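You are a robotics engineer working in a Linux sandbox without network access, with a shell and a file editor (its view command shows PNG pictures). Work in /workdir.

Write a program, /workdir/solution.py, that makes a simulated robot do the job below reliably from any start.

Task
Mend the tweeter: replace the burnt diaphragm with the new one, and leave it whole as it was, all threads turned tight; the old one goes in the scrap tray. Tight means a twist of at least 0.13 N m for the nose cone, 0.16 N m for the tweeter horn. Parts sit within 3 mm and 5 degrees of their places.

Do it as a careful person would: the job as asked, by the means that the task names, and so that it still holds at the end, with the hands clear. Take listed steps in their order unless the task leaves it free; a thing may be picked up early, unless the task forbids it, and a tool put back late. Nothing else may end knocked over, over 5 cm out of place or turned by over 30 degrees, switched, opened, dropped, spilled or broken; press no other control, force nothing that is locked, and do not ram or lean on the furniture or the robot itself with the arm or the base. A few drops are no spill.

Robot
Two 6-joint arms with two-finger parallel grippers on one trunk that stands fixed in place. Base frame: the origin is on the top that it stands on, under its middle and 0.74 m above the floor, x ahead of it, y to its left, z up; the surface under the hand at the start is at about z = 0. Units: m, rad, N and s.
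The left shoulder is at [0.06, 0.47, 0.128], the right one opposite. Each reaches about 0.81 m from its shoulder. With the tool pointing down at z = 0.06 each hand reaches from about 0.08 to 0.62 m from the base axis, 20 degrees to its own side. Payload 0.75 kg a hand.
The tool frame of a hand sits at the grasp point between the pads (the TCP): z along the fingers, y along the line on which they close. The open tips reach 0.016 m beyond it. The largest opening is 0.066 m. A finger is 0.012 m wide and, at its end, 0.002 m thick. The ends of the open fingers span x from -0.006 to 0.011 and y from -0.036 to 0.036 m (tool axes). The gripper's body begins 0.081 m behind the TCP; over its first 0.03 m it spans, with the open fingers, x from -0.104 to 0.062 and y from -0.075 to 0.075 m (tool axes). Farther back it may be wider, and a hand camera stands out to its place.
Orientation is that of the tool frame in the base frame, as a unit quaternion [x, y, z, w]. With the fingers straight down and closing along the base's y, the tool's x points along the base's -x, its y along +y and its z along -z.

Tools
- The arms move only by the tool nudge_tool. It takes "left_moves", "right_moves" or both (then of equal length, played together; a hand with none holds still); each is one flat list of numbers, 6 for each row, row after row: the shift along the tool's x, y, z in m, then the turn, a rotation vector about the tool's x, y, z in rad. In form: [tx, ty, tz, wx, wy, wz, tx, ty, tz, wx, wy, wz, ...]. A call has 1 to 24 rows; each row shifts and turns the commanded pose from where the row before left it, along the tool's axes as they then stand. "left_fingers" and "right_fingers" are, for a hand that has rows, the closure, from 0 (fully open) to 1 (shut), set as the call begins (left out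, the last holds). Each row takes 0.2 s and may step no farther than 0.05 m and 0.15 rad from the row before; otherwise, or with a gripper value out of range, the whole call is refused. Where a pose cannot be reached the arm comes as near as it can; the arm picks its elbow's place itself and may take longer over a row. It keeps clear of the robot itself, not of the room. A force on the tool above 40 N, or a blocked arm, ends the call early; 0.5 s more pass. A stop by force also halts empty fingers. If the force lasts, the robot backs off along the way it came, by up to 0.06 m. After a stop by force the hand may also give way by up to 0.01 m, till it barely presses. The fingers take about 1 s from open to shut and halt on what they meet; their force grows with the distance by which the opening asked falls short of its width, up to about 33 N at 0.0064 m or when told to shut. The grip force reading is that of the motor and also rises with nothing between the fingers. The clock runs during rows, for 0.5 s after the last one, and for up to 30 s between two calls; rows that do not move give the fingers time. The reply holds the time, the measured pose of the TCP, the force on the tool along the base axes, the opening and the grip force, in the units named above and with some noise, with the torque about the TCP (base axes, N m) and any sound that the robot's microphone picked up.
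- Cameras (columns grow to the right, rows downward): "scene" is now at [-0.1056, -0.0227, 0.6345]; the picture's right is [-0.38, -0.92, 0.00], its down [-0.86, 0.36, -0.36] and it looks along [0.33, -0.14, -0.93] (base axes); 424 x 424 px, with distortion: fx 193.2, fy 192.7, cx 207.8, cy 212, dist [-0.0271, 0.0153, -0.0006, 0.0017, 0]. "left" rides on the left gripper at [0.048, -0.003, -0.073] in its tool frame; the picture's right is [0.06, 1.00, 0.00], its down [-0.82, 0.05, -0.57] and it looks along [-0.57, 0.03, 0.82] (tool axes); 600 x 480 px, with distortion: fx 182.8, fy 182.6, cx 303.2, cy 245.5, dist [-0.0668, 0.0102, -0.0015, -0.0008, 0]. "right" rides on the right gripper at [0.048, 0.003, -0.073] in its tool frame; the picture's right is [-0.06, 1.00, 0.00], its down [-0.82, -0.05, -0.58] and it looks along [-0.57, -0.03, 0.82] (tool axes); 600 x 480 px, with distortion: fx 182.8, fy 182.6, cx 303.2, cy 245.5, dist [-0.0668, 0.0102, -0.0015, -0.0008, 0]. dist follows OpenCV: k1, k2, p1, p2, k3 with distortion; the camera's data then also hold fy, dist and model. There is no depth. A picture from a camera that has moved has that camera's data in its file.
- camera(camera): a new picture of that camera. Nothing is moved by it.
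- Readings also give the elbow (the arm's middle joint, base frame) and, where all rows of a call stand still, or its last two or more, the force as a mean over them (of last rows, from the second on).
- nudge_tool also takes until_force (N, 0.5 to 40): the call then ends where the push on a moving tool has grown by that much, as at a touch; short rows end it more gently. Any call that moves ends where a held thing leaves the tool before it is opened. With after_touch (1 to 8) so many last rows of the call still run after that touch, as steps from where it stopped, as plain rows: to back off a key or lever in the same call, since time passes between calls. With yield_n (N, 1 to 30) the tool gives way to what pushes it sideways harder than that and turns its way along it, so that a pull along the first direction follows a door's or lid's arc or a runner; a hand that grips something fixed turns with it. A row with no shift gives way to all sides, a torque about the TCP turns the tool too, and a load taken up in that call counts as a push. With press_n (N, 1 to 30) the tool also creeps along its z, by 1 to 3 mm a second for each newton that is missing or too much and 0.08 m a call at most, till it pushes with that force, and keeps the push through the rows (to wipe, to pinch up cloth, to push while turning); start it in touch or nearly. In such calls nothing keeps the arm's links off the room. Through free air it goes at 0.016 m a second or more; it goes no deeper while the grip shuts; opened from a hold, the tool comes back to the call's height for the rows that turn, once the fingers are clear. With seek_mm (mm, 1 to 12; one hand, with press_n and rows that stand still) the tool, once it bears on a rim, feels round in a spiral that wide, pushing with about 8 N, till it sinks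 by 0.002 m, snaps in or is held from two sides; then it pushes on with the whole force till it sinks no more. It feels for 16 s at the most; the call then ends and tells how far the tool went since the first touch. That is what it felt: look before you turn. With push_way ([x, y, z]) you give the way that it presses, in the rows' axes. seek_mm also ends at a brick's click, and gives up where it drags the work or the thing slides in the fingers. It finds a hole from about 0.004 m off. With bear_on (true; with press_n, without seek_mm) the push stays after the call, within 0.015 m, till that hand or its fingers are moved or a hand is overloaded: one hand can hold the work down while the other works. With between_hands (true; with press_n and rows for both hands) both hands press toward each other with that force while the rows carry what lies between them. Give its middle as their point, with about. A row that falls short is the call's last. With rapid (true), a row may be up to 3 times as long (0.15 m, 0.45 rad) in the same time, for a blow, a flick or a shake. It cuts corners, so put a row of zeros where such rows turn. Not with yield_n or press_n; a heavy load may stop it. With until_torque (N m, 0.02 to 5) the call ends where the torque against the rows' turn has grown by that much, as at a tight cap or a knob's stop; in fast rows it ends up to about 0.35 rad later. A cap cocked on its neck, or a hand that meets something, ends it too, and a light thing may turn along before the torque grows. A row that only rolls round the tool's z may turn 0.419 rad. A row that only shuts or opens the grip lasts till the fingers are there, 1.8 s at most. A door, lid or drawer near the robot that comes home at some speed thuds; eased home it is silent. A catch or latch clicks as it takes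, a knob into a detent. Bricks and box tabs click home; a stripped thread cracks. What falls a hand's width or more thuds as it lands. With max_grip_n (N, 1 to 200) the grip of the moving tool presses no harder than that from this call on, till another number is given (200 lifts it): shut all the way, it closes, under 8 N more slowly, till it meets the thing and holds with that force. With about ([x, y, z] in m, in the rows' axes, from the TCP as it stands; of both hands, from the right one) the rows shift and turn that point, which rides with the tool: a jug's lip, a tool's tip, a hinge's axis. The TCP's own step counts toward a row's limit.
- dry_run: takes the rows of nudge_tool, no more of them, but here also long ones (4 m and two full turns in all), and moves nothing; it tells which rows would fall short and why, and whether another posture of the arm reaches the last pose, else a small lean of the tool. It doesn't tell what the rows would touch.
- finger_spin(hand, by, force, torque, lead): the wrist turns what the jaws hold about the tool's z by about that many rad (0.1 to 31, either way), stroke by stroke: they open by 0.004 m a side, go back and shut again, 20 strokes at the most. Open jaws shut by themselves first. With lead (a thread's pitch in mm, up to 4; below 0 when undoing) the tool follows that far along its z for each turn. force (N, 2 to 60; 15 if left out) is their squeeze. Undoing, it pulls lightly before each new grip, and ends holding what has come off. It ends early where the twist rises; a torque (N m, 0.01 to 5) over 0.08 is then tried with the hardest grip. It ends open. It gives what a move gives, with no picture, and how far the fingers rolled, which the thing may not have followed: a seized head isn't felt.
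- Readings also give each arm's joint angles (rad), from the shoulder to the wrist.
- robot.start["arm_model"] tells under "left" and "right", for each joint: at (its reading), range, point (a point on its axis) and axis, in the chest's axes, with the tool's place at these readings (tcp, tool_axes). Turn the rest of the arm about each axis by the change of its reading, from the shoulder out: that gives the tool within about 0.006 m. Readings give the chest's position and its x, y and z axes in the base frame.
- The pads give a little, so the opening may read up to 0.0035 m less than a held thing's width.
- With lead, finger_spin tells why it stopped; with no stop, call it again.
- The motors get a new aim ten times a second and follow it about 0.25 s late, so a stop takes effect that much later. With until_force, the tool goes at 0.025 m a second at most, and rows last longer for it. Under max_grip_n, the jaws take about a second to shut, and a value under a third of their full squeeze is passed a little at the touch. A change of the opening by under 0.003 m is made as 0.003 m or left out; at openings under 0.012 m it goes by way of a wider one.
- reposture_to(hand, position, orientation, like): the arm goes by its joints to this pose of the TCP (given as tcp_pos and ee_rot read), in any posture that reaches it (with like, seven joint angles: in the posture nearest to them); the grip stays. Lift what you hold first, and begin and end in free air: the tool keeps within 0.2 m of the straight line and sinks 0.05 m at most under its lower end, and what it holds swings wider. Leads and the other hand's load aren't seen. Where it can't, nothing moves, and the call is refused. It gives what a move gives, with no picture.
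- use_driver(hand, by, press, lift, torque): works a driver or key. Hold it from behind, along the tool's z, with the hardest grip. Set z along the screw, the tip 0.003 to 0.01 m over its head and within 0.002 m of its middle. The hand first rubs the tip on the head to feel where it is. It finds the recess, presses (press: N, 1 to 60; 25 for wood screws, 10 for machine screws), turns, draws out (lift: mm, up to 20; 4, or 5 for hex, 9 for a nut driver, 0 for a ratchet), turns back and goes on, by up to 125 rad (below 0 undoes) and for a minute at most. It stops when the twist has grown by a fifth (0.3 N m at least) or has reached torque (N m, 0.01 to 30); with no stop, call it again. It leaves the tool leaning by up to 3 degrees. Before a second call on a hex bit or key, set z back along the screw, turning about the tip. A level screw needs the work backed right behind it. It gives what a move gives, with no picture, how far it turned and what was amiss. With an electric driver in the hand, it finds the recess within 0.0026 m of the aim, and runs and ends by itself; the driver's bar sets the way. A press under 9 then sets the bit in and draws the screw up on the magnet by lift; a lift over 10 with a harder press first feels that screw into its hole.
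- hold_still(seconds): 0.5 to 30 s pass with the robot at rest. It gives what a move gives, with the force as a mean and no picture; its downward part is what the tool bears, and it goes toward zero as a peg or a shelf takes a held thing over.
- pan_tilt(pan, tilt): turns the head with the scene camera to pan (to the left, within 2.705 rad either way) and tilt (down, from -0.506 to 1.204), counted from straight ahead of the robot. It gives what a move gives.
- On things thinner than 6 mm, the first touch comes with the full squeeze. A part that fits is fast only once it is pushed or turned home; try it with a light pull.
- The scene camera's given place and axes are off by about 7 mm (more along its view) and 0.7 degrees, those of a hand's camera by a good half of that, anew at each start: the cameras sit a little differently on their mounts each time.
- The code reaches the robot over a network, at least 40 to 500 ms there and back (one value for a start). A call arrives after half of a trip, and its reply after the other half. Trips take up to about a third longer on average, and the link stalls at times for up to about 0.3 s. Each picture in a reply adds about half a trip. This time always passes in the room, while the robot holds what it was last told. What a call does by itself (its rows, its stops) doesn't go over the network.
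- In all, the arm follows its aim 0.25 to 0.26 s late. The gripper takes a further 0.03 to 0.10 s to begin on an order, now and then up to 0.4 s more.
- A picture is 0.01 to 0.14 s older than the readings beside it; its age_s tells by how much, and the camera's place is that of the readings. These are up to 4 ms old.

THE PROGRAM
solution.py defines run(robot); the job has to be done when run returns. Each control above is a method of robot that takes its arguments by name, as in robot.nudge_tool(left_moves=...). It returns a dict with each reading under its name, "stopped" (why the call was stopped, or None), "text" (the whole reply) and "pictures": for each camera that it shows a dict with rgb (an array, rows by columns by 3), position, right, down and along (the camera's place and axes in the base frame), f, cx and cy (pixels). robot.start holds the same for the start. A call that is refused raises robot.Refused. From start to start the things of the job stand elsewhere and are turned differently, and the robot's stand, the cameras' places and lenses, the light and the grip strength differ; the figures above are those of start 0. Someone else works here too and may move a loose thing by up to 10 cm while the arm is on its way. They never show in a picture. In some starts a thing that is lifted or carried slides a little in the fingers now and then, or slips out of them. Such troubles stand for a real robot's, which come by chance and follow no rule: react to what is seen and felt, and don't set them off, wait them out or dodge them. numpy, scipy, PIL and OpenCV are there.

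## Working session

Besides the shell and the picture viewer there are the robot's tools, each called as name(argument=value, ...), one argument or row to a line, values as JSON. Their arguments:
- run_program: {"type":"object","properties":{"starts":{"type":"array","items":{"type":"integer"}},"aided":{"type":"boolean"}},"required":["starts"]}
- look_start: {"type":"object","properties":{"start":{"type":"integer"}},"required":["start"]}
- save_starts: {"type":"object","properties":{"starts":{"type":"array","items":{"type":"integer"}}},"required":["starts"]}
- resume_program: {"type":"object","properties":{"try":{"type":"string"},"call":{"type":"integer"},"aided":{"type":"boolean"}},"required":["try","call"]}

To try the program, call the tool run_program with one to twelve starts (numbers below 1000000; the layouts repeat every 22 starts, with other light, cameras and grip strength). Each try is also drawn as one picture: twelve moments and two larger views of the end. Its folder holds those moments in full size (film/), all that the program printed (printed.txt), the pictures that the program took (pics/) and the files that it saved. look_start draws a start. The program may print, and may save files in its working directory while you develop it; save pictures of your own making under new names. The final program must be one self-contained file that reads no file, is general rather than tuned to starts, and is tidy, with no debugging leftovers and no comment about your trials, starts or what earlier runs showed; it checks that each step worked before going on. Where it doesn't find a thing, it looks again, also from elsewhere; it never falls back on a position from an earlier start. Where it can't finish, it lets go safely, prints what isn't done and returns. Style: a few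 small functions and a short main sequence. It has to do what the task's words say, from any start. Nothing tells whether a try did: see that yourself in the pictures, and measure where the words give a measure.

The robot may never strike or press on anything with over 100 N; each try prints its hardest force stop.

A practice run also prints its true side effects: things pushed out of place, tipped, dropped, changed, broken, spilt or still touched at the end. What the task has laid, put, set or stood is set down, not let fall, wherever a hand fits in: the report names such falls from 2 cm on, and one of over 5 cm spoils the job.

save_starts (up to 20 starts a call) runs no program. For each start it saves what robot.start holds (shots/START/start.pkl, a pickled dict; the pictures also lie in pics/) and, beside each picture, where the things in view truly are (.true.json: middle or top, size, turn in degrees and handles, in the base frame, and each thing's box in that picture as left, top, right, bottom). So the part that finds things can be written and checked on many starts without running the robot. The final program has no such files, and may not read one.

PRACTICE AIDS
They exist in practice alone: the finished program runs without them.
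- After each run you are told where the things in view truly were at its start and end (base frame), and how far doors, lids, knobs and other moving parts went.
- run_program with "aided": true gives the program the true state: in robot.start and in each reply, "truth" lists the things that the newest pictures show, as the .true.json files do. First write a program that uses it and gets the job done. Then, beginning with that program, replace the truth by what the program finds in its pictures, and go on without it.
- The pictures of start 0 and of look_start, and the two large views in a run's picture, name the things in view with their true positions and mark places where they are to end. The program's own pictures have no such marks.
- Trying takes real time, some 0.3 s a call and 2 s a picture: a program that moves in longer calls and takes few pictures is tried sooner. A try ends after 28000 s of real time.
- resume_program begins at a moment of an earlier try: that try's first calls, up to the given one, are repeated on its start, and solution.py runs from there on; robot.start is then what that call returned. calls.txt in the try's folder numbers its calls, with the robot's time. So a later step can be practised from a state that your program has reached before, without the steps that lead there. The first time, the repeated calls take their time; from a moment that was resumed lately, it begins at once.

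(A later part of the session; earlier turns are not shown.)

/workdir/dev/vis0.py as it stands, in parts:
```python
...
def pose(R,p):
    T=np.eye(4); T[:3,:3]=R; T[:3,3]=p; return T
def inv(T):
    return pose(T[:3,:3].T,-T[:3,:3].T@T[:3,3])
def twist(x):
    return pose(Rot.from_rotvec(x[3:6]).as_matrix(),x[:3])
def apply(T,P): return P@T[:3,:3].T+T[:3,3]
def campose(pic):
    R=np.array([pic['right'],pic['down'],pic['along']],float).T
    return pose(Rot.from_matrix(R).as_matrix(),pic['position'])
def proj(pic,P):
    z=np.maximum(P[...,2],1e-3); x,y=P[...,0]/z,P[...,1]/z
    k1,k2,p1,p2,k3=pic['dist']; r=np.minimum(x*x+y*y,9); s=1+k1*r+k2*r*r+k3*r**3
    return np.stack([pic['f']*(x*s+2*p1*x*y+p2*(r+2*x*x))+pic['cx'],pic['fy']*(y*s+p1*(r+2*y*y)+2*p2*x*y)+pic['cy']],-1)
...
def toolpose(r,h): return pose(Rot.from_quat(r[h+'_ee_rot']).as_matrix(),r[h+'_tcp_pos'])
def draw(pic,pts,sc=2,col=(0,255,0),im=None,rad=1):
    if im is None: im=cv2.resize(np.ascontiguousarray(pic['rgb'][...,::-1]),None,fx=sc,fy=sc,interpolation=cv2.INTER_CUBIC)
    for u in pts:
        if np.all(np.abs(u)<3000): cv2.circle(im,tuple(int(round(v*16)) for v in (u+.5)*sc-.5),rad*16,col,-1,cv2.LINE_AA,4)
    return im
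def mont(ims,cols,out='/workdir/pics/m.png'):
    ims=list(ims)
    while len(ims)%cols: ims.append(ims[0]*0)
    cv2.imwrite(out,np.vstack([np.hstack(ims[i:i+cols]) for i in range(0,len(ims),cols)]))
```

View /workdir/pics/m.png

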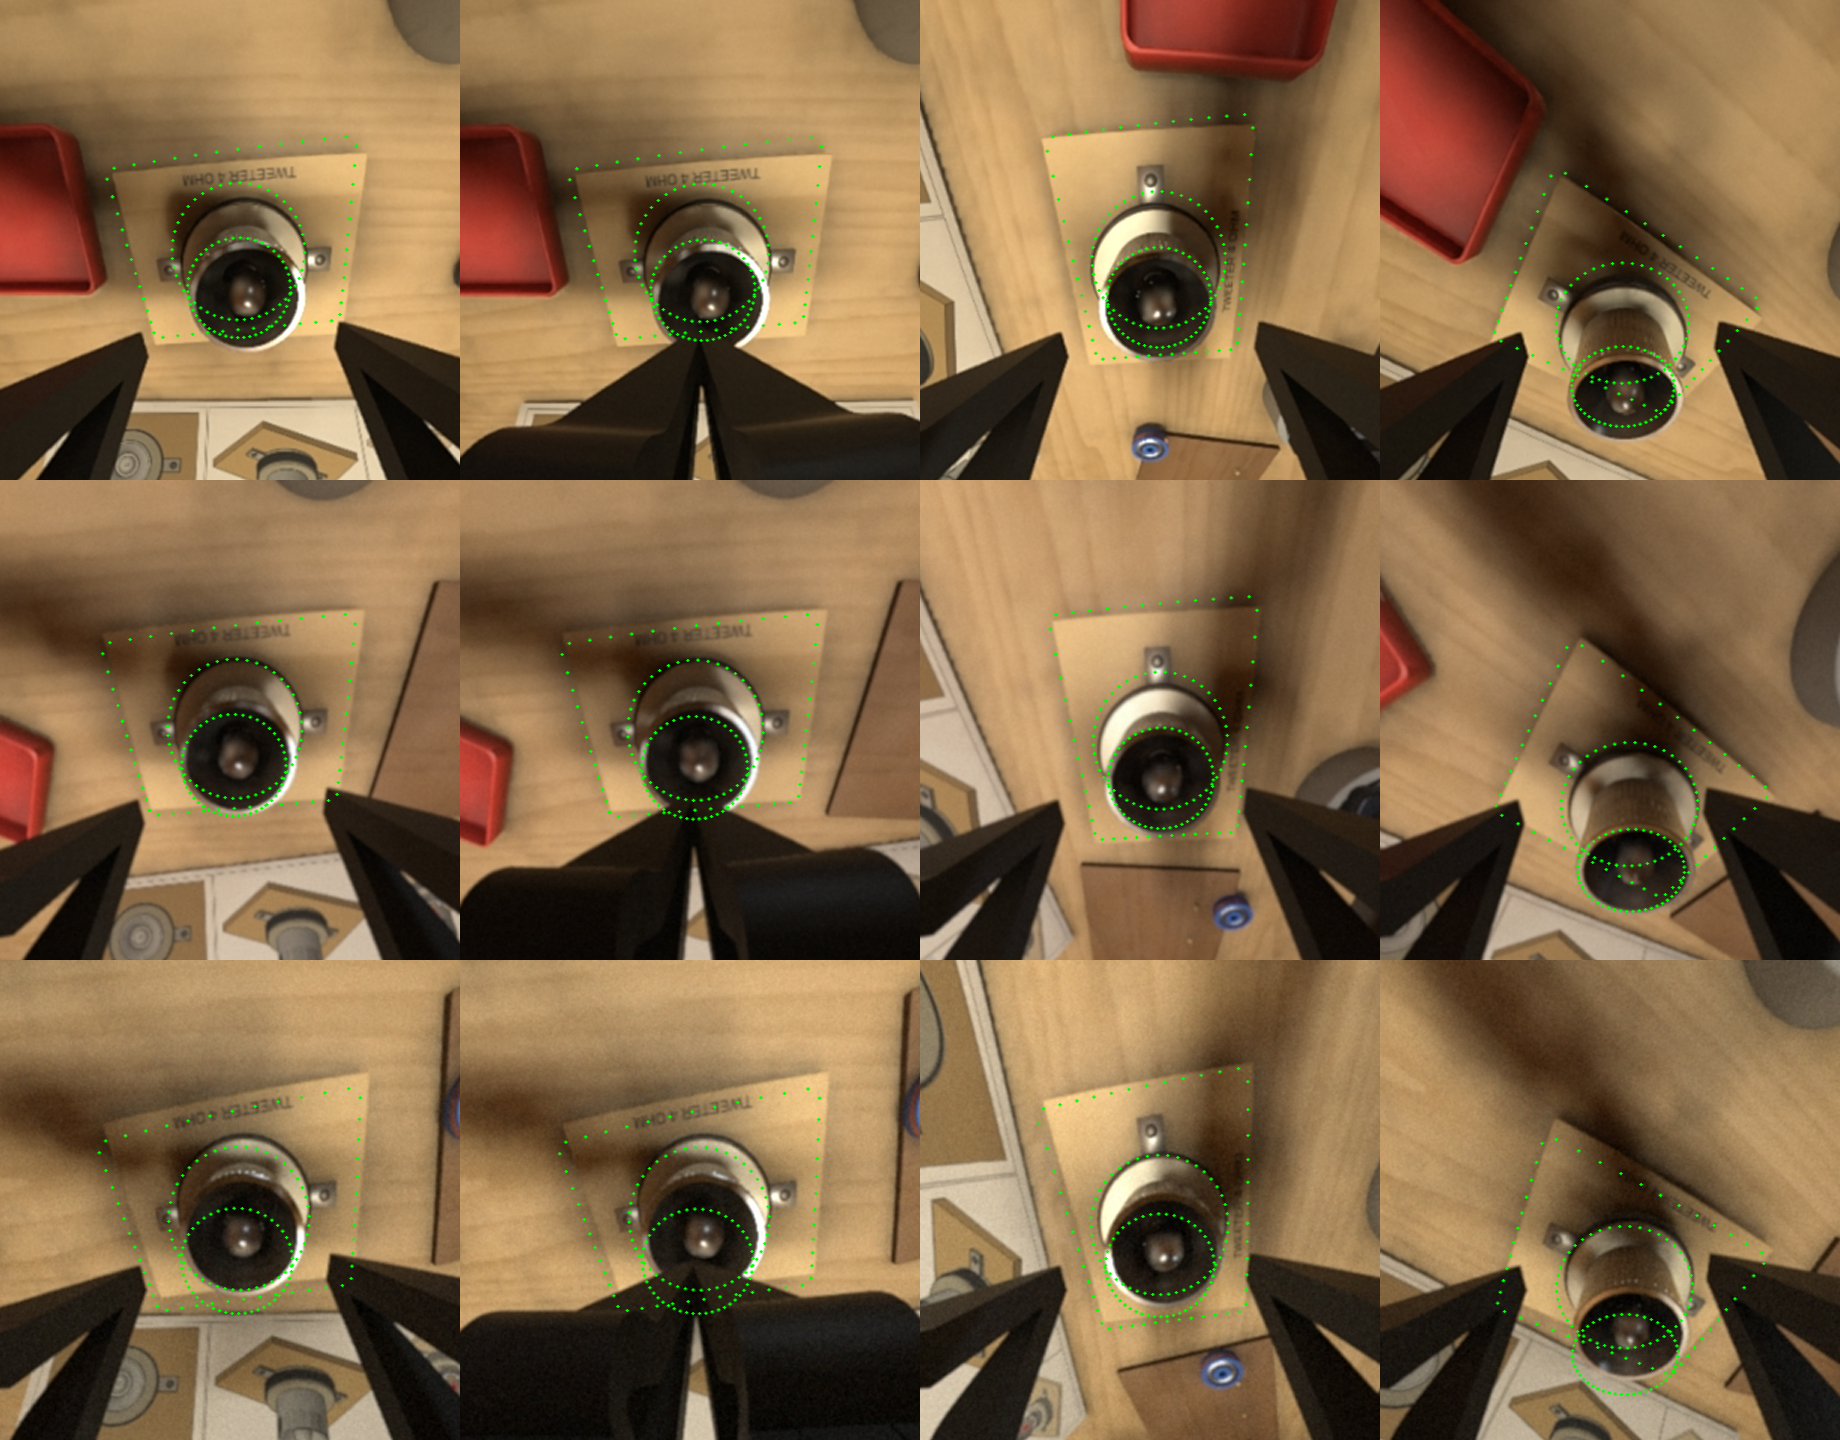

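```bash
cd /workdir; cat >> dev/vis0.py <<'EOF'

def prep(pic):
    if 'log' not in pic:
        pic['log']=cv2.GaussianBlur(np.sqrt(pic['rgb'].astype(np.float32)+4),(0,0),0.7)
    return pic['log']
def sample(img,uv):
    sh=uv.shape[:-1]; uv=uv.reshape(-1,sh[-1],2).astype(np.float32)
    return cv2.remap(img,uv[...,0],uv[...,1],cv2.INTER_CUBIC,borderMode=cv2.BORDER_REPLICATE).reshape(sh+img.shape[2:])
def arcs(r,z,n=36,k=5):
    a=(np.arange(n*k)+.5)*2*np.pi/(n*k); return np.c_[r*np.cos(a),r*np.sin(a),np.full(n*k,z)].reshape(n,k,3)
def segs(a,b,n,k=5):
    a,b=np.array(a,float),np.array(b,float); t=(np.arange(n*k)+.5)/(n*k); return (a+t[:,None]*(b-a)).reshape(n,k,3)
def board(a,b,z,n=8,k=5):
    c=[[a,b,z],[-a,b,z],[-a,-b,z],[a,-b,z],[a,b,z]]
    return np.vstack([segs(c[i],c[i+1],n,k) for i in range(4)])
def normals(uv):
    t=uv[:,-1]-uv[:,0]; t/=np.linalg.norm(t,axis=1,keepdims=True)+1e-9
    return np.c_[-t[:,1],t[:,0]]     # outward for curves running counter-clockwise from above
def find_edges(pic,uv,sign,L):
    n=normals(uv); s=np.arange(-L-1,L+1.01,.5)
    prof=sample(prep(pic),uv[:,:,None,:]+s[None,None,:,None]*n[:,None,None,:]).mean(1)
    g=prof[:,2:]-prof[:,:-2]; s=s[1:-1]
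    lum=g.mean(-1); chroma=np.linalg.norm(g-lum[...,None],axis=-1)
    e=np.where(sign[:,None]==0,np.hypot(lum,1.5*chroma),np.maximum(lum*sign[:,None],0))
    pk=np.zeros_like(e,bool); pk[:,1:-1]=(e[:,1:-1]>=e[:,2:])&(e[:,1:-1]>e[:,:-2])
    k=np.argmax(np.where(pk,e*np.exp(-.5*(s/(.7*L))**2),0),1).clip(1,len(s)-2); i=np.arange(len(e))
    a,b,c=e[i,k-1],e[i,k],e[i,k+1]
    off=s[k]+.25*(a-c)/np.minimum(a-2*b+c,-1e-6)
    mid=uv[:,uv.shape[1]//2]
    ok=pk[i,k]&(mid>3).all(1)&(mid<np.array(pic['rgb'].shape[1::-1])-4).all(1)
    return mid+np.where(ok,off,0)[:,None]*n,n,np.where(ok,b,0)
def hidden_by_disc(P,c,r,z):
    t=(z-P[:,2])/(c[2]-P[:,2]); q=P+t[:,None]*(c-P)
    return (t>0.001)&(np.hypot(q[:,0],q[:,1])<r)
EOF
cat > dev/t2.py <<'EOF'
from vis0 import *
import time
def model(q):
    E=[board(.08,.0625,q['zb']),arcs(q['rh'],.094),arcs(q['r1'],q['z1']),arcs(q['r2'],q['z2'])]
    sign=np.concatenate([np.full(len(e),s) for e,s in zip(E,(0,1,1,-1))]); kind=np.concatenate([np.full(len(e),i) for i,e in enumerate(E)])
    return np.vstack(E),sign,kind
def visible(pic,T,E,kind):
    c=inv(T)[:3,3]; P=E[:,2]; hid=np.zeros(len(P),bool)
    for z in np.linspace(.04,.094,10): hid|=hidden_by_disc(P,c,.0305,z)
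    hid&=kind!=1
    hid|=(kind==0)&hidden_by_disc(P,c,.047,.035)
    a=P[:,:2]/np.linalg.norm(P[:,:2],axis=1,keepdims=True)
    hid|=(kind==2)&(a@c[:2]>.047)
    hid|=(kind==3)&(a@c[:2]>.05)
    hid|=(kind==0)&(((abs(P[:,0])>.0799)&(np.sign(P[:,0])*c[0]>.08))|((abs(P[:,1])>.0624)&(np.sign(P[:,1])*c[1]>.0625)))
    uv=proj(pic,apply(T,P)); hid|=uv[:,1]>205+0*uv[:,0]
    return ~hid|((kind==1)&(uv[:,1]<300))
def fit(pic,T0,q,Ls=(10,6,4,3,2,2)):
    E,sign,kind=model(q); T=T0
    for L in Ls:
        v=visible(pic,T,E,kind)
        m,n,st=find_edges(pic,proj(pic,apply(T,E[v])),sign[v],L)
        w=np.minimum(st/np.where(kind[v]==0,.12,.6),1)
        P=E[v][:,2]
        f=lambda x: np.r_[w*((proj(pic,apply(twist(x)@T0,P))-m)*n).sum(1),x[:3]/.01*.3,x[3:]/.08*.3]
        x0=np.r_[(T@inv(T0))[:3,3],Rot.from_matrix((T@inv(T0))[:3,:3]).as_rotvec()]
        r=least_squares(f,x0,loss='cauchy',f_scale=max(.4,L/5),x_scale=[.001]*3+[.01]*3)
        T=twist(r.x)@T0
    return T,(v,m,n,w,r.fun[:-6])
def coarse(pic,T0,q):
    E,sign,kind=model(q); v=visible(pic,T0,E,kind)&(kind==1)
    uv=proj(pic,apply(T0,E[v])); n=normals(uv); g=prep(pic).mean(-1); best=(-9,)
    S=np.stack(np.meshgrid(np.arange(-24,25,1.5),np.arange(-24,25,1.5)),-1).reshape(-1,1,2)
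    sc=np.minimum(sample(g,uv[:,2]+S+2*n)-sample(g,uv[:,2]+S-2*n),4).mean(1)
    d=S[np.argmax(sc),0]
    return twist(np.r_[0,0,0,-d[1]/pic['f'],d[0]/pic['f'],0])@T0
if __name__=='__main__':
  q=dict(zb=.012,rh=.025,r1=.044,z1=.03,r2=.041,z2=.036)
  V=[]
  for s in (0,1,5):
    d=pickle.load(open(f'/workdir/runs/005_start{s}/data_right.pkl','rb'))
    T={t['name']:t for t in d['start']['truth']}['tweeter magnet']
    W=pose(Rot.from_euler('z',T['yaw'],degrees=True).as_matrix(),np.array(T['centre'])*[1,1,0])
    for k,sh in enumerate(d['shots']):
        T0=coarse(sh['pic'],inv(campose(sh['pic']))@W,q)
        V.append(dict(s=s,k=k,sh=sh,pic=sh['pic'],W=W,T=T0,start=d['start']))
  for it in range(4):
    for v in V: v['T'],v['m']=fit(v['pic'],v['T'],q,(10,6,4,3,2,2) if it==0 else (4,3,2))
    keys=list(q)
    # eliminate the poses, solve for the dimensions
    A=[];b=[]
    for v in V:
        vis,m,n,w,res=v['m']; w=w/np.sqrt(1+(res/.4)**2)
        def f(x):
            E=model({k:q[k]+x[6+i] for i,k in enumerate(keys)})[0]
            return w*((proj(v['pic'],apply(twist(x[:6])@v['T'],E[vis][:,2]))-m)*n).sum(1)
        r0=f(np.zeros(12)); J=np.array([(f(np.eye(12)[i]*1e-5)-r0)/1e-5 for i in range(12)]).T
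        Q=np.eye(len(r0))-J[:,:6]@np.linalg.pinv(J[:,:6]); A.append(Q@J[:,6:]); b.append(Q@r0)
    dx=-np.linalg.lstsq(np.vstack(A),np.concatenate(b),rcond=None)[0]
    q={k:q[k]+1.3*dx[i] for i,k in enumerate(keys)}; print({k:round(v*1000,2) for k,v in q.items()}, np.median(np.abs(np.concatenate([v['m'][4] for v in V]))))
  ims=[]
  for v in V:
    C=v['W']@inv(v['T']); C0=campose(v['pic'])
    v['C']=C
    print(v['s'],v['k'],np.round((C[:3,3]-C0[:3,3])*1000,1),np.round(np.degrees(Rot.from_matrix(C[:3,:3]@C0[:3,:3].T).as_rotvec()),2),round(float(np.mean(np.abs(v['m'][4])<.5)),2))
    if v['k'] in (1,6,12,13):
        E=model(q)[0]; im=draw(v['pic'],proj(v['pic'],apply(v['T'],E[v['m'][0]][:,2])),1.5); im=draw(v['pic'],v['m'][1],1.5,(0,0,255),im)
        ims.append(im[0:420,220:680])
  mont(ims,4)
  for v in V: v['pic'].pop('log')
  pickle.dump((V,q),open('/workdir/dev/V.pkl','wb'))
EOF
cd dev; time python3 t2.py
```

```text
{'zb': np.float64(11.46), 'rh': np.float64(24.45), 'r1': np.float64(43.77), 'z1': np.float64(29.54), 'r2': np.float64(40.54), 'z2': np.float64(34.89)} 0.5476118997466042
{'zb': np.float64(10.1), 'rh': np.float64(24.08), 'r1': np.float64(43.36), 'z1': np.float64(28.75), 'r2': np.float64(40.09), 'z2': np.float64(33.96)} 0.49041400659518974
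{'zb': np.float64(8.08), 'rh': np.float64(23.87), 'r1': np.float64(42.82), 'z1': np.float64(29.15), 'r2': np.float64(39.77), 'z2': np.float64(33.37)} 0.4542007824052034
{'zb': np.float64(7.53), 'rh': np.float64(24.09), 'r1': np.float64(42.54), 'z1': np.float64(30.81), 'r2': np.float64(39.75), 'z2': np.float64(33.5)} 0.43002908418530367
0 0 [0. 0. 0.] [-1.03  1.93 -0.85] 0.38
0 1 [0. 0. 0.] [-1.39  2.43 -1.1 ] 0.68
0 2 [0. 0. 0.] [-1.39  2.43 -1.11] 0.64
0 3 [0. 0. 0.] [-1.39  2.43 -1.1 ] 0.62
0 4 [0. 0. 0.] [-1.01  2.41 -0.84] 0.48
0 5 [0. 0. 0.] [-2.45  1.59 -0.58] 0.72
0 6 [0. 0. 0.] [-2.34  0.48  0.25] 0.67
0 7 [0. 0. 0.] [-1.4   2.41 -1.13] 0.63
0 8 [ 0. -0.  0.] [ 0.43  2.38 -1.11] 0.7
0 9 [0. 0. 0.] [ 0.13  1.52 -1.1 ] 0.33
0 10 [ 0. -0.  0.] [ 0.38  1.48 -1.1 ] 0.39
0 11 [0. 0. 0.] [-2.15  1.98 -0.57] 0.7
0 12 [ 0.  0. -0.] [-3.13  1.34 -1.38] 0.59
0 13 [-0.  0.  0.] [-2.16  1.96 -0.58] 0.5
0 14 [0. 0. 0.] [-1.34  1.37 -0.29] 0.89
0 15 [ 0. -0.  0.] [-2.92  3.15 -0.58] 0.72
0 16 [-0.  0.  0.] [-2.67  2.75 -0.55] 0.77
0 17 [-0.  0.  0.] [-2.5   1.74 -0.83] 0.48
0 18 [-0.  0.  0.] [-1.94  1.6  -0.28] 0.57
0 19 [ 0.  0. -0.] [-2.67  2.04 -1.23] 0.63
0 20 [0. 0. 0.] [-1.87  2.15 -0.27] 0.57
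0 21 [0. 0. 0.] [-2.42  1.8  -0.94] 0.63
1 0 [-0.  0. -0.] [-0.82 -0.9  -0.53] 0.42
1 1 [-0.  0. -0.] [-0.85 -1.36 -0.54] 0.34
1 2 [-0.  0. -0.] [-0.85 -1.36 -0.54] 0.29
1 3 [-0.  0.  0.] [-0.85 -1.36 -0.54] 0.34
1 4 [-0.  0.  0.] [-0.85 -1.36 -0.54] 0.34
1 5 [-0. -0.  0.] [-0.57 -0.52 -0.54] 0.44
1 6 [-0. -0.  0.] [-0.49 -0.76 -0.54] 0.51
1 7 [-0.  0.  0.] [-0.84 -1.38 -0.52] 0.38
1 8 [ 0.  0. -0.] [-1.42 -1.23  0.  ] 0.41
1 9 [0. 0. 0.] [-1.98 -0.97  0.81] 0.31
1 10 [0. 0. 0.] [-2.09 -0.73  0.8 ] 0.49
1 11 [-0.  0.  0.] [-0.94 -0.67 -0.81] 0.4
1 12 [-0.  0.  0.] [-1.57 -1.12 -1.35] 0.52
1 13 [-0. -0.  0.] [-0.63 -0.45 -0.54] 0.43
1 14 [0. 0. 0.] [-0.36 -0.84 -0.53] 0.56
1 15 [-0. -0. -0.] [-1.48  0.09 -0.82] 0.55
1 16 [-0.  0.  0.] [-1.4  -2.74 -1.84] 0.98
1 17 [-0. -0. -0.] [-0.94 -0.67 -0.81] 0.29
1 18 [-0. -0.  0.] [-1.   -0.61 -0.79] 0.34
1 19 [-0. -0.  0.] [-0.59 -0.5  -0.54] 0.53
1 20 [-0. -0.  0.] [-1.01 -0.73 -0.67] 0.35
1 21 [-0. -0.  0.] [-0.85 -0.62 -0.93] 0.33
5 0 [0. 0. 0.] [-0.93 -3.25 -0.52] 0.45
5 1 [-0.  0. -0.] [-1.41 -5.12 -0.7 ] 0.64
5 2 [-0.  0. -0.] [-1.43 -5.11 -0.73] 0.66
5 3 [-0.  0. -0.] [-1.05 -5.13 -0.45] 0.68
5 4 [-0.  0.  0.] [-1.45 -5.59 -0.7 ] 0.66
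5 5 [-0. -0. -0.] [ 1.67 -3.58 -0.72] 0.54
5 6 [-0. -0. -0.] [ 2.79 -0.88 -0.5 ] 0.61
5 7 [-0.  0. -0.] [-1.44 -5.11 -0.71] 0.6
5 8 [-0.  0. -0.] [-4.25 -3.71  0.03] 0.66
5 9 [ 0. -0.  0.] [-5.69 -0.29  0.5 ] 0.58
5 10 [-0.  0. -0.] [-5.2   0.57  0.49] 0.47
5 11 [0. 0. 0.] [ 1.04 -3.81 -0.74] 0.56
5 12 [-0. -0.  0.] [ 1.16 -5.41 -1.3 ] 0.68
5 13 [ 0. -0. -0.] [ 1.64 -3.99 -0.45] 0.3
5 14 [-0.  0.  0.] [ 1.5  -5.2  -1.02] 0.54
5 15 [-0.  0. -0.] [ 1.04 -3.81 -0.74] 0.64
5 16 [-0.  0. -0.] [ 1.15 -5.41 -1.28] 0.95
5 17 [ 0. -0.  0.] [ 1.32 -4.19 -0.78] 0.53
5 18 [-0. -0.  0.] [ 1.22 -4.12 -1.21] 0.55
5 19 [-0. -0. -0.] [ 1.06 -4.47 -0.55] 0.56
5 20 [-0. -0.  0.] [ 0.98 -3.85 -0.6 ] 0.49
5 21 [-0. -0.  0.] [ 1.37 -4.73 -1.2 ] 0.55
real	0m4.599s
user	0m4.800s
sys	0m0.376s
```

```bash
cd /workdir/dev; cat >> vis0.py <<'EOF'
def solve(f,x,scale,nprior,its=4):
    x=np.array(x,float)
    for _ in range(its):
        r=f(x); J=np.array([(f(x+d)-r)/1e-6 for d in np.eye(len(x))*1e-6]).T
        w=1/(1+(r/scale)**2); w[len(r)-nprior:]=1
        x=x-np.linalg.solve(J.T@(J*w[:,None]),J.T@(w*r))
    return x,f(x)
EOF
python3 - <<'EOF'
s=open('t2.py').read()
s=s.replace("""r=least_squares(f,x0,loss='cauchy',f_scale=max(.4,L/5),x_scale=[.001]*3+[.01]*3)
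        T=twist(r.x)@T0
    return T,(v,m,n,w,r.fun[:-6])""","""x,r=solve(f,x0,max(.4,L/5),6)
        T=twist(x)@T0
    return T,(v,m,n,w,r[:-6])""").replace("range(4):\n    for v in V: v['T']","range(7):\n    for v in V: v['T']").replace("round(v*1000,2)","round(float(v)*1000,2)")
open('t2.py','w').write(s)
EOF
time python3 t2.py
```

```text
{'zb': 10.58, 'rh': 24.4, 'r1': 43.25, 'z1': 31.18, 'r2': 40.52, 'z2': 34.06} 0.17753692998613813
{'zb': 10.95, 'rh': 24.13, 'r1': 42.5, 'z1': 33.16, 'r2': 39.97, 'z2': 34.78} 0.17604272364271092
{'zb': 12.38, 'rh': 24.34, 'r1': 42.55, 'z1': 33.93, 'r2': 40.05, 'z2': 35.31} 0.13036928914671042
{'zb': 12.77, 'rh': 24.4, 'r1': 42.58, 'z1': 34.1, 'r2': 40.07, 'z2': 35.63} 0.1197989114785571
{'zb': 12.81, 'rh': 24.41, 'r1': 42.58, 'z1': 34.11, 'r2': 40.06, 'z2': 35.73} 0.11952763865538804
{'zb': 12.77, 'rh': 24.4, 'r1': 42.58, 'z1': 34.1, 'r2': 40.04, 'z2': 35.76} 0.12006443980853283
{'zb': 12.77, 'rh': 24.4, 'r1': 42.58, 'z1': 34.08, 'r2': 40.04, 'z2': 35.8} 0.11887958153071183
0 0 [ 1.  -5.5 -2.4] [-0.14  1.84  2.6 ] 0.95
0 1 [ 1.  -5.4 -3.6] [-0.06  1.88  2.4 ] 0.99
0 2 [ 1.1 -5.2 -3.5] [-0.15  1.91  2.36] 0.99
0 3 [ 0.8 -5.2 -3.7] [-0.12  1.88  2.37] 0.95
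0 4 [ 0.8 -5.1 -3.5] [-0.09  1.9   2.32] 0.99
0 5 [ 3.4 -5.2 -4. ] [-0.19  1.7   2.26] 0.96
0 6 [ 4.8 -2.1 -5.1] [-0.41  1.5   2.27] 0.97
0 7 [ 1.1 -5.5 -3.5] [-0.04  2.    2.37] 0.99
0 8 [-0.8 -4.3 -4.2] [0.23 2.07 2.4 ] 0.93
0 9 [-2.1 -2.1 -5. ] [0.56 1.69 2.33] 0.9
0 10 [-2.  -1.4 -5.2] [0.54 1.65 2.33] 0.93
0 11 [ 2.5 -4.8 -3.7] [-0.24  1.67  2.25] 0.99
0 12 [ 7.  -4.7 -5.1] [-0.27  4.29  1.19] 0.81
0 13 [ 2.3 -5.1 -3.6] [-0.34  1.46  2.21] 1.0
0 14 [ 3.3 -5.7 -3.3] [-0.2   1.94  2.11] 0.94
0 15 [ 2.5 -3.8 -4.3] [-0.29  1.59  2.32] 0.96
0 16 [-6.3 -1.9 -4.3] [-0.71  1.39 -1.15] 0.89
0 17 [ 2.2 -5.  -4.1] [-0.23  1.69  2.16] 0.96
0 18 [ 2.  -4.  -4.1] [0.05 1.45 2.2 ] 0.96
0 19 [ 3.  -6.1 -3.8] [-0.36  1.89  2.28] 0.95
0 20 [ 2.  -4.9 -3.3] [0.02 1.91 2.28] 1.0
0 21 [ 3.2 -4.7 -4.2] [-0.51  1.5   2.2 ] 0.97
1 0 [ 1.6 -1.5  0.5] [-0.51 -0.6   1.16] 0.93
1 1 [ 2.  -2.2 -0.2] [-0.41 -0.44  1.28] 0.94
1 2 [ 1.9 -2.1 -0.7] [-0.45 -0.47  1.31] 0.96
1 3 [ 2.  -2.1 -0.3] [-0.42 -0.49  1.36] 0.95
1 4 [ 1.9 -2.1 -0.4] [-0.43 -0.52  1.3 ] 0.94
1 5 [ 2.4 -2.   0.1] [-0.42 -0.12  1.37] 0.94
1 6 [ 1.6 10.5 -1.3] [-4.39 -0.02  1.13] 0.62
1 7 [ 1.8 -2.5 -0.4] [-0.35 -0.43  1.32] 0.91
1 8 [ 1.  -2.8 -1.1] [-0.55 -0.81  1.4 ] 0.9
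1 9 [ 0.3 -2.5 -1.3] [-0.81 -0.91  1.29] 0.98
1 10 [ 0.2 -2.1 -1.4] [-0.94 -0.97  1.27] 0.99
1 11 [ 2.2 -2.  -0.1] [-0.43 -0.17  1.31] 0.9
1 12 [ 1.5 -1.8 -0.6] [-0.43 -0.12  1.28] 0.91
1 13 [ 2.3 -3.1  0.3] [-0.27 -0.12  1.44] 1.0
1 14 [ 1.9 -2.3  0.1] [-0.28 -0.07  1.43] 0.95
1 15 [ 2.3 -1.  -0.1] [-0.83 -0.01  1.37] 0.97
1 16 [-7.1  5.4 -3.8] [ 0.68 -4.68 -1.36] 0.93
1 17 [ 2.3 -2.  -0.2] [-0.51 -0.08  1.33] 0.89
1 18 [ 1.9 -1.5 -0.1] [-0.56 -0.11  1.32] 0.98
1 19 [ 2.3 -2.   0. ] [-0.4  -0.06  1.39] 0.88
1 20 [ 2.  -2.2  0. ] [-0.3  -0.06  1.36] 0.9
1 21 [ 2.3 -2.3 -0.2] [-0.45 -0.2   1.47] 0.95
5 0 [10.5 -1.6  7.2] [-0.85  0.27  1.18] 0.94
5 1 [ 9.3 -1.1  3.5] [-0.52 -1.46  0.14] 0.69
5 2 [ 7.6 -0.8  4.2] [-0.73 -2.17  0.61] 0.71
5 3 [ 8.3 -1.   4.7] [-0.73 -1.8   0.8 ] 0.72
5 4 [ 4.9 -1.   2.2] [-0.46 -3.67  0.19] 0.76
5 5 [8.1 3.1 5.9] [-0.66  0.14  1.19] 0.96
5 6 [2.9 6.4 5.6] [-0.69 -0.09  1.07] 0.97
5 7 [10.5 -4.5 -2. ] [ 0.85 -1.26  0.64] 0.73
5 8 [ 7.8 -7.4  5.6] [-0.46  0.66  1.23] 0.95
5 9 [ 0.6 -2.5  1.2] [-3.55 -0.28  0.5 ] 0.84
5 10 [ 0.4 -8.9  5.2] [-0.1   0.42  1.22] 0.97
5 11 [8.8 2.5 6.1] [-0.79  0.14  1.21] 0.97
5 12 [-2.1  0.2  4.8] [ 0.22 -5.1  -0.77] 0.87
5 13 [8.8 1.6 6.4] [-0.64  0.03  1.44] 1.0
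5 14 [9.  2.2 6. ] [-0.61  0.16  1.06] 0.92
5 15 [8.7 4.4 4.9] [-1.42  0.15  1.48] 0.84
5 16 [-3.8 -2.9  6.9] [ 0.95 -6.6  -1.87] 0.96
5 17 [9.  2.6 6. ] [-0.85  0.2   1.2 ] 0.94
5 18 [9.1 2.4 5.6] [-0.82  0.16  1.16] 0.97
5 19 [8.9 2.2 6.2] [-0.68  0.17  1.28] 0.95
5 20 [9.1 2.7 5.4] [-0.64  0.18  1.29] 0.97
5 21 [8.7 2.1 6.7] [-0.89  0.07  1.19] 0.93
real	0m5.456s
user	0m6.004s
sys	0m0.336s
```

View /workdir/pics/m.png

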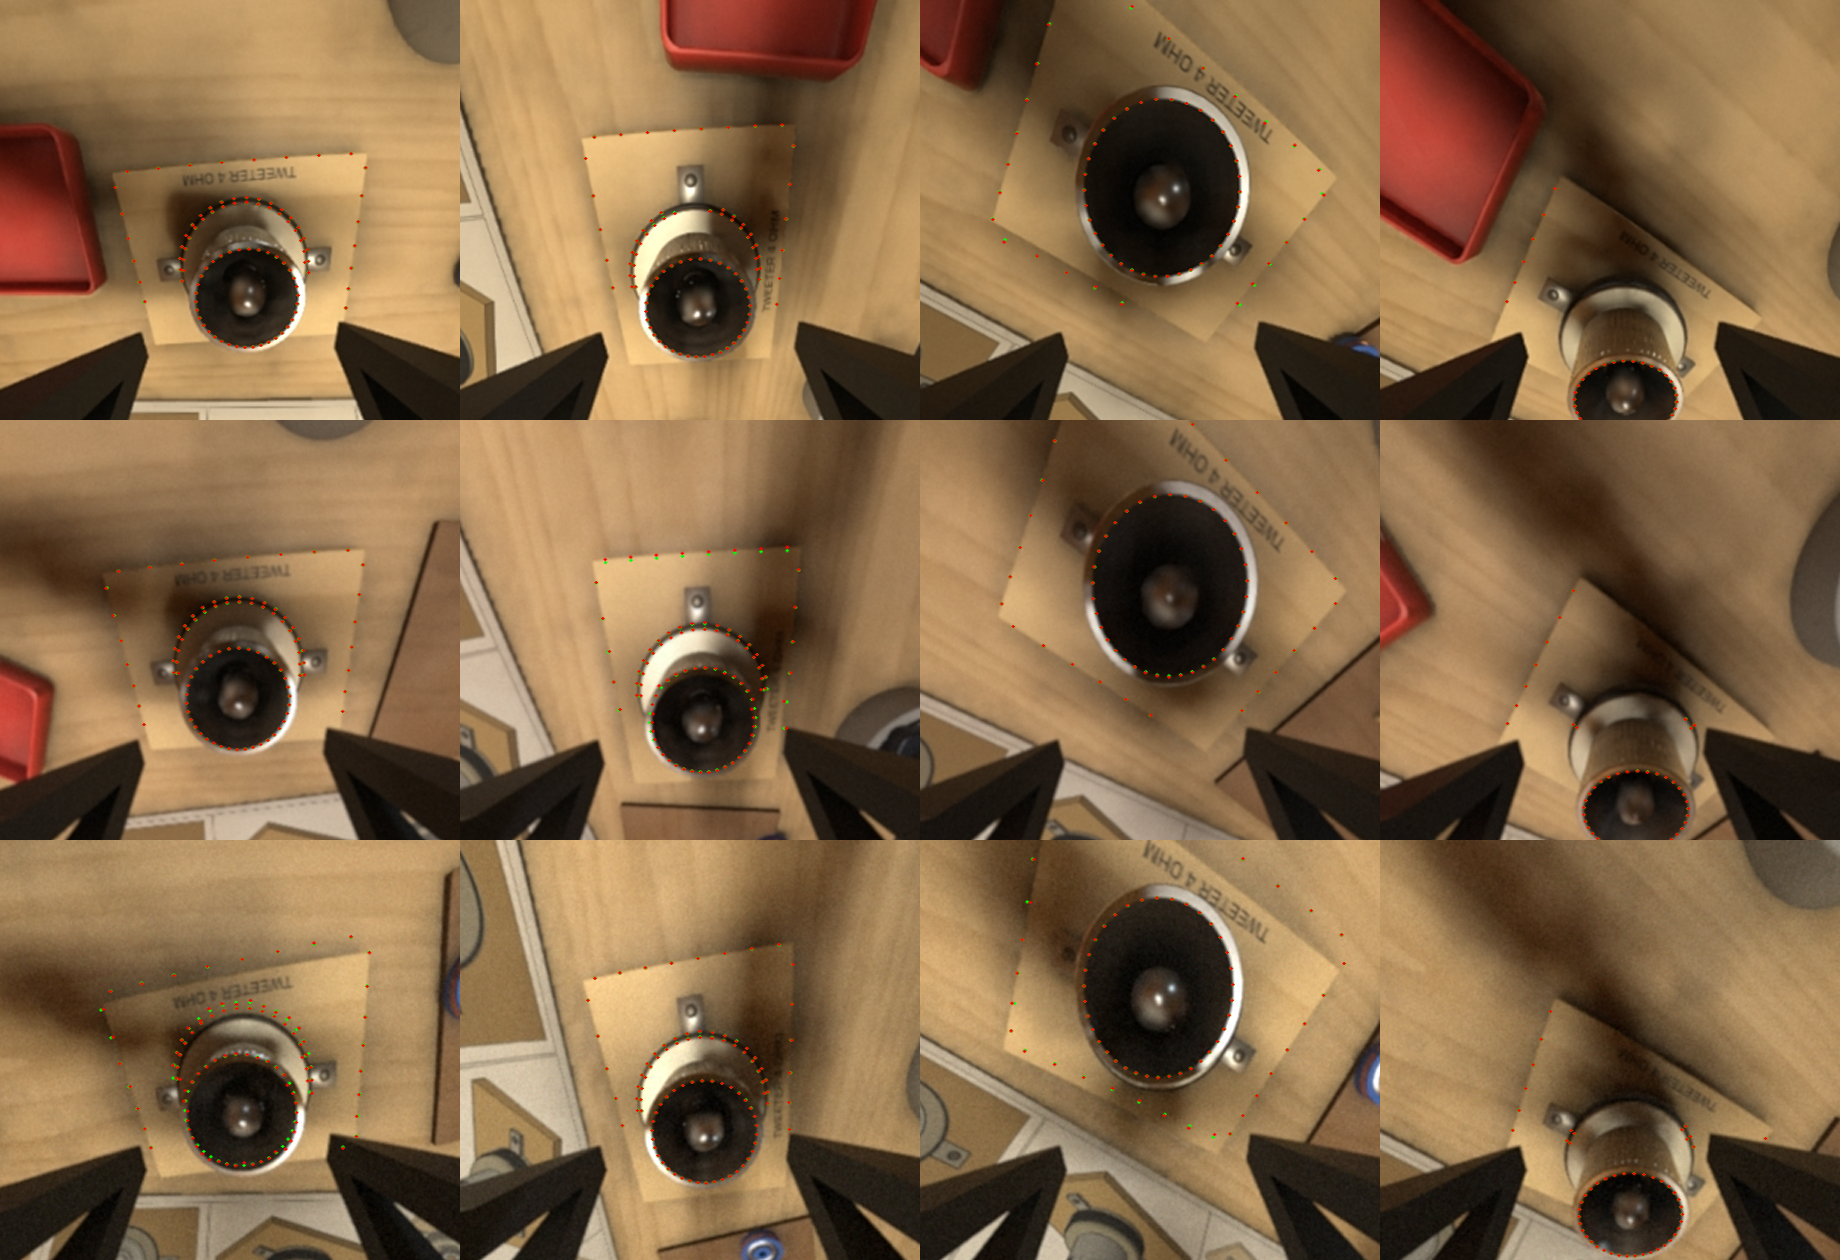

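```bash
cd /workdir/dev; cat > t3.py <<'EOF'
from vis0 import *
ims=[]
for s in (0,5):
    d=pickle.load(open(f'/workdir/runs/005_start{s}/data_right.pkl','rb'))
    for k in (0,3):
        sh=d['shots'][k]; print(sh['read']['right_gripper_width'])
        im=sh['pic']['rgb'][180:320,200:420,::-1]
        im=(255*(im/255.)**.5).astype(np.uint8)
        ims.append(cv2.resize(im,None,fx=4,fy=4,interpolation=cv2.INTER_CUBIC))
mont(ims,2)
EOF
python3 t3.py
```

```text
0.066
0.02
0.066
0.0201
```

View /workdir/pics/m.png

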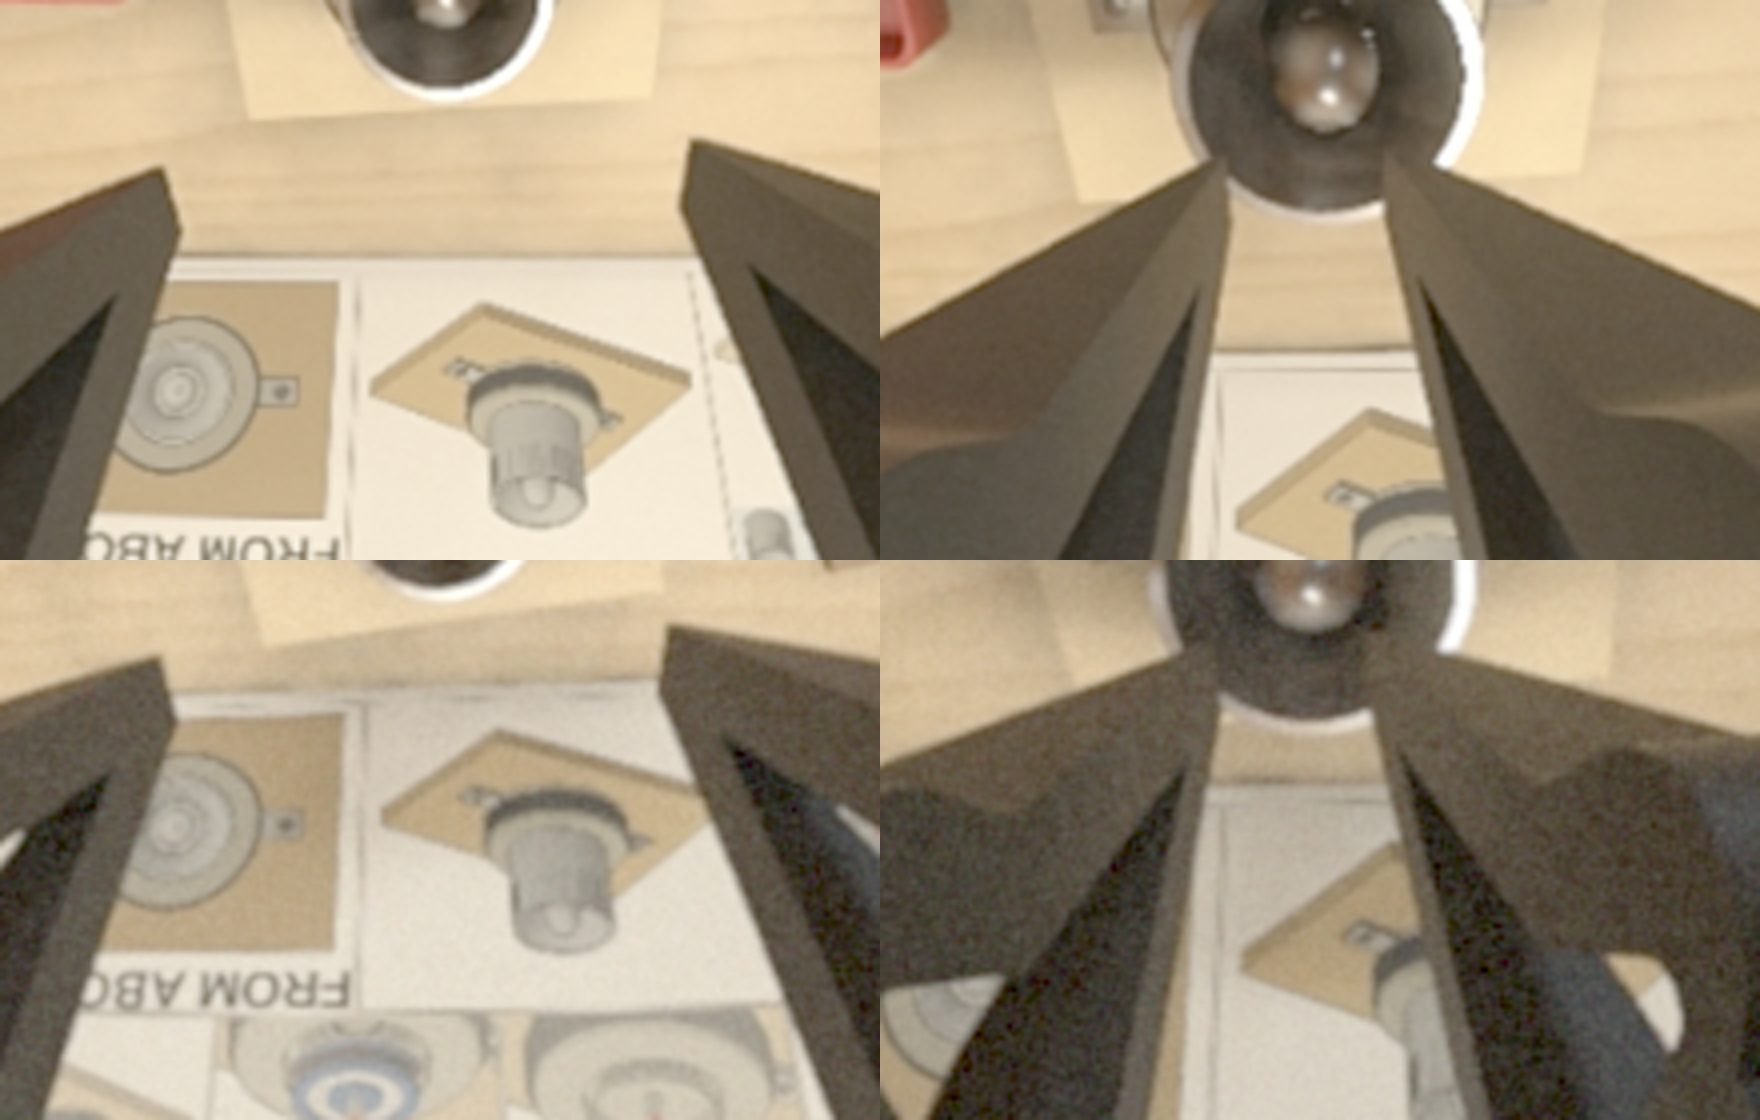

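```bash
cd /workdir/dev; cat > t4.py <<'EOF'
from vis0 import *
import t2
def fmodel(q,w):
    E=[]
    for s in (1,-1):
        z=q['z']
        B=np.array([q['xb'],w/2+q['t'],z]); A=B+.03*np.array([q['b'],q['c'],-1])
        C=np.array([q['xc'],w/2+q['y'],z]); Dd=C+.04*np.array([-q['a'],q['d'],-1]); B2=np.array([q['xb'],w/2+q['y'],z])
        e=np.vstack([segs(A,B+.05*(A-B),6),segs(B2+.15*(C-B2),C+.15*(B2-C),3),segs(C+.04*(Dd-C),Dd,8)])
        E.append(e*[1,s,1] if s>0 else (e*[1,s,1])[:,::-1])
    return np.vstack(E)
def ffit(pic,X0,w,q,x=None,Ls=(14,8,4,2,2)):
    E=fmodel(q,w); x=np.zeros(6) if x is None else x
    for L in Ls:
        cam=lambda x: inv(pose(X0[:3,:3]@Rot.from_rotvec(x[3:]).as_matrix(),X0[:3,3]+x[:3]))
        m,n,st=find_edges(pic,proj(pic,apply(cam(x),E)),np.full(len(E),-1),L)
        wt=np.minimum(st/1.2,1)
        x,r=solve(lambda x: np.r_[wt*((proj(pic,apply(cam(x),E[:,2]))-m)*n).sum(1),x[:3]/.003*.15,x[3:]/.004*.15],x,max(.3,L/3),6)
    return x,(m,n,wt,r[:-6])
if __name__=='__main__':
  G=[]
  for s in range(24):
    d=pickle.load(open(f'/workdir/shots/{s}/start.pkl','rb'))
    for h in ('left','right'):
        G.append(dict(s=s,h=h,X=inv(toolpose(d,h))@campose(d['pictures'][h]),pics=[(d['pictures'][h],d[h+'_gripper_width'])]))
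  for s in (0,1,5):
    d=pickle.load(open(f'/workdir/runs/005_start{s}/data_right.pkl','rb')); g=G[2*s+1]
    g['pics']+=[(d['shots'][k]['pic'],d['shots'][k]['read']['right_gripper_width']) for k in (0,2,3,15,16)]
  q=dict(z=.016,xb=.006,xc=-.006,t=.002,y=0,b=.2,c=.5,a=.2,d=0.)
  keys=[k for k in q]
  for it in range(8):
    A=[];b=[]
    for g in G:
        g['ms']=[];xs=[]
        for pic,w in g['pics']:
            x,m=ffit(pic,g['X'],w,q,g.get('x'),(14,8,4,2,2) if it<3 else (5,3,2)); g['ms'].append(m); xs.append(x)
        g['xs']=xs; g['x']=xs[0]
        def f(y):
            x=g['x']+y[:6]; T=inv(pose(g['X'][:3,:3]@Rot.from_rotvec(x[3:]).as_matrix(),g['X'][:3,3]+x[:3])); qq={k:q[k]+y[6+i] for i,k in enumerate(keys)}
            return np.concatenate([wt/np.sqrt(1+(res/.4)**2)*((proj(pic,apply(T,fmodel(qq,w)[:,2]))-m)*n).sum(1) for (pic,w),(m,n,wt,res) in zip(g['pics'],g['ms'])]+[x[:3]/.003*.15,x[3:]/.004*.15])
        N=6+len(keys); r0=f(np.zeros(N)); J=np.array([(f(np.eye(N)[i]*1e-5)-r0)/1e-5 for i in range(N)]).T
        Q=np.eye(len(r0))-J[:,:6]@np.linalg.pinv(J[:,:6]); A.append(Q@J[:,6:]); b.append(Q@r0)
    A.append(np.diag([300,30,30,30,30,1,1,1,1])); b.append(np.zeros(9))
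    dx=-np.linalg.lstsq(np.vstack(A),np.concatenate(b),rcond=None)[0]
    q={k:q[k]+dx[i] for i,k in enumerate(keys)}; print({k:round(float(v),5) for k,v in q.items()},np.median(np.abs(np.concatenate([m[3] for g in G for m in g['ms']]))))
  X=np.array([g['x'] for g in G]); print('mean',np.round(X.mean(0)*1000,2),'sd',np.round(X.std(0)*1000,2),'max',np.round(abs(X).max(0)*1000,1))
  print([round(float(np.mean(abs(g['ms'][0][3])<.4)),2) for g in G])
  V,qq=pickle.load(open('V.pkl','rb'))
  for s in (0,1,5):
    g=G[2*s+1]; print(s,np.round(np.array(g['xs'])*1000,2))
    vs=[v for v in V if v['s']==s and v['k'] in (1,5,6,7,8,9,10,11) and np.mean(np.abs(v['m'][4])<.5)>.89]
    A=np.vstack([np.c_[toolpose(v['sh']['read'],'right')[:2,:2],np.eye(2)] for v in vs]); b=np.concatenate([(v['C'][:3,3]-(v['C'][:3,:3]@inv(g['X'])[:3,:3])@g['X'][:3,3]-toolpose(v['sh']['read'],'right')[:3,3])[:2] for v in vs])
    x=np.linalg.lstsq(A,b,rcond=None)[0]; print('   roll axis',np.round(x*1000,2),np.round((A@x-b).std()*1000,2))
EOF
time python3 t4.py
```

```text
{'z': 0.02312, 'xb': 0.0093, 'xc': -0.00886, 't': -0.01772, 'y': 0.00204, 'b': 0.3227, 'c': 0.09711, 'a': 0.09998, 'd': -0.04389} 0.027859305785041318
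{'z': 0.03568, 'xb': 0.00508, 'xc': -0.01305, 't': -0.02394, 'y': 0.00673, 'b': 0.33708, 'c': 0.09406, 'a': 0.00607, 'd': -0.10017} 0.03049897993416768
{'z': 0.04111, 'xb': 0.00552, 'xc': -0.01476, 't': -0.03049, 'y': 0.00803, 'b': 0.33674, 'c': 0.14408, 'a': -0.25441, 'd': -0.1803} 0.03977990753660668
{'z': 0.04326, 'xb': 0.00646, 'xc': -0.01362, 't': -0.03162, 'y': 0.00807, 'b': 0.34456, 'c': 0.17683, 'a': -0.28948, 'd': -0.20207} 0.05432451370291569
{'z': 0.04696, 'xb': 0.00577, 'xc': -0.01513, 't': -0.03421, 'y': 0.00919, 'b': 0.34997, 'c': 0.18132, 'a': -0.33094, 'd': -0.21374} 0.05140032796471493
{'z': 0.04962, 'xb': 0.00505, 'xc': -0.01558, 't': -0.03661, 'y': 0.0094, 'b': 0.35795, 'c': 0.19994, 'a': -0.38598, 'd': -0.23743} 0.05539334379282346
{'z': 0.05469, 'xb': 0.00273, 'xc': -0.01847, 't': -0.04003, 'y': 0.0113, 'b': 0.35238, 'c': 0.23374, 'a': -0.42039, 'd': -0.25743} 0.05426290453378664
{'z': 0.05472, 'xb': 0.00394, 'xc': -0.01661, 't': -0.04123, 'y': 0.00999, 'b': 0.3558, 'c': 0.22051, 'a': -0.42353, 'd': -0.25239} 0.05669743928997939
mean [-0.53  1.45 -2.29  0.59  2.04  1.23] sd [ 7.57  7.04 12.71 10.51  6.04  9.97] max [22.4 16.3 38.8 29.3 18.7 42.5]
[0.88, 1.0, 0.85, 1.0, 0.76, 0.97, 1.0, 1.0, 0.94, 0.79, 0.88, 0.97, 0.88, 0.68, 0.97, 1.0, 0.97, 0.97, 0.85, 1.0, 1.0, 0.88, 0.74, 0.97, 0.88, 0.94, 0.88, 0.94, 0.79, 0.91, 0.85, 1.0, 0.88, 1.0, 1.0, 0.94, 0.79, 0.97, 0.91, 0.88, 0.94, 0.74, 0.94, 1.0, 0.97, 0.97, 0.71, 1.0]
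0 [[-14.    10.48  31.04  10.86  -5.64  -5.62]
 [ -4.19   9.74   1.57  10.38  -1.11  -2.26]
 [-11.78   9.4   21.56  26.69 -14.51 -16.49]
 [-15.17  11.44  26.51  57.21 -29.5  -16.49]
 [-13.87  10.77  29.89   9.21  -5.38   4.23]
 [ -7.89  11.45  15.43  10.02   4.45  -4.87]]
   roll axis [ 1.15 -1.7  -0.13 -2.1 ] 0.17
1 [[ 4.86 -7.85  5.97  1.84 -1.77 -0.24]
 [ 3.97 -6.62  4.19  1.15 -0.94  0.06]
 [ 5.88 -6.9   2.54 -7.87  9.02  2.09]
 [ 1.97 -7.76  9.97  0.3  -4.46  1.18]
 [ 3.26 -6.6   6.8   3.23 -0.32 -1.08]
 [ 3.83 -7.37  8.98  1.56 -0.14  1.08]]
   roll axis [-0.48  1.02  2.29 -2.74] 0.1
5 [[  0.79   7.78   4.97  -0.37   3.84   2.07]
 [  1.25   8.31   4.24   0.42   3.13   1.21]
 [ -4.49  10.11  11.71  11.47 -13.11   0.37]
 [  0.46   5.62   3.32   1.13  -0.52  -2.69]
 [  2.11   8.29   3.8    0.71   3.79   0.45]
 [ -0.46   7.87   7.58  -0.03   2.72   0.96]]
   roll axis [-7.38  0.38  2.44 -2.4 ] 0.15
real	0m5.539s
user	0m5.842s
sys	0m0.404s
```

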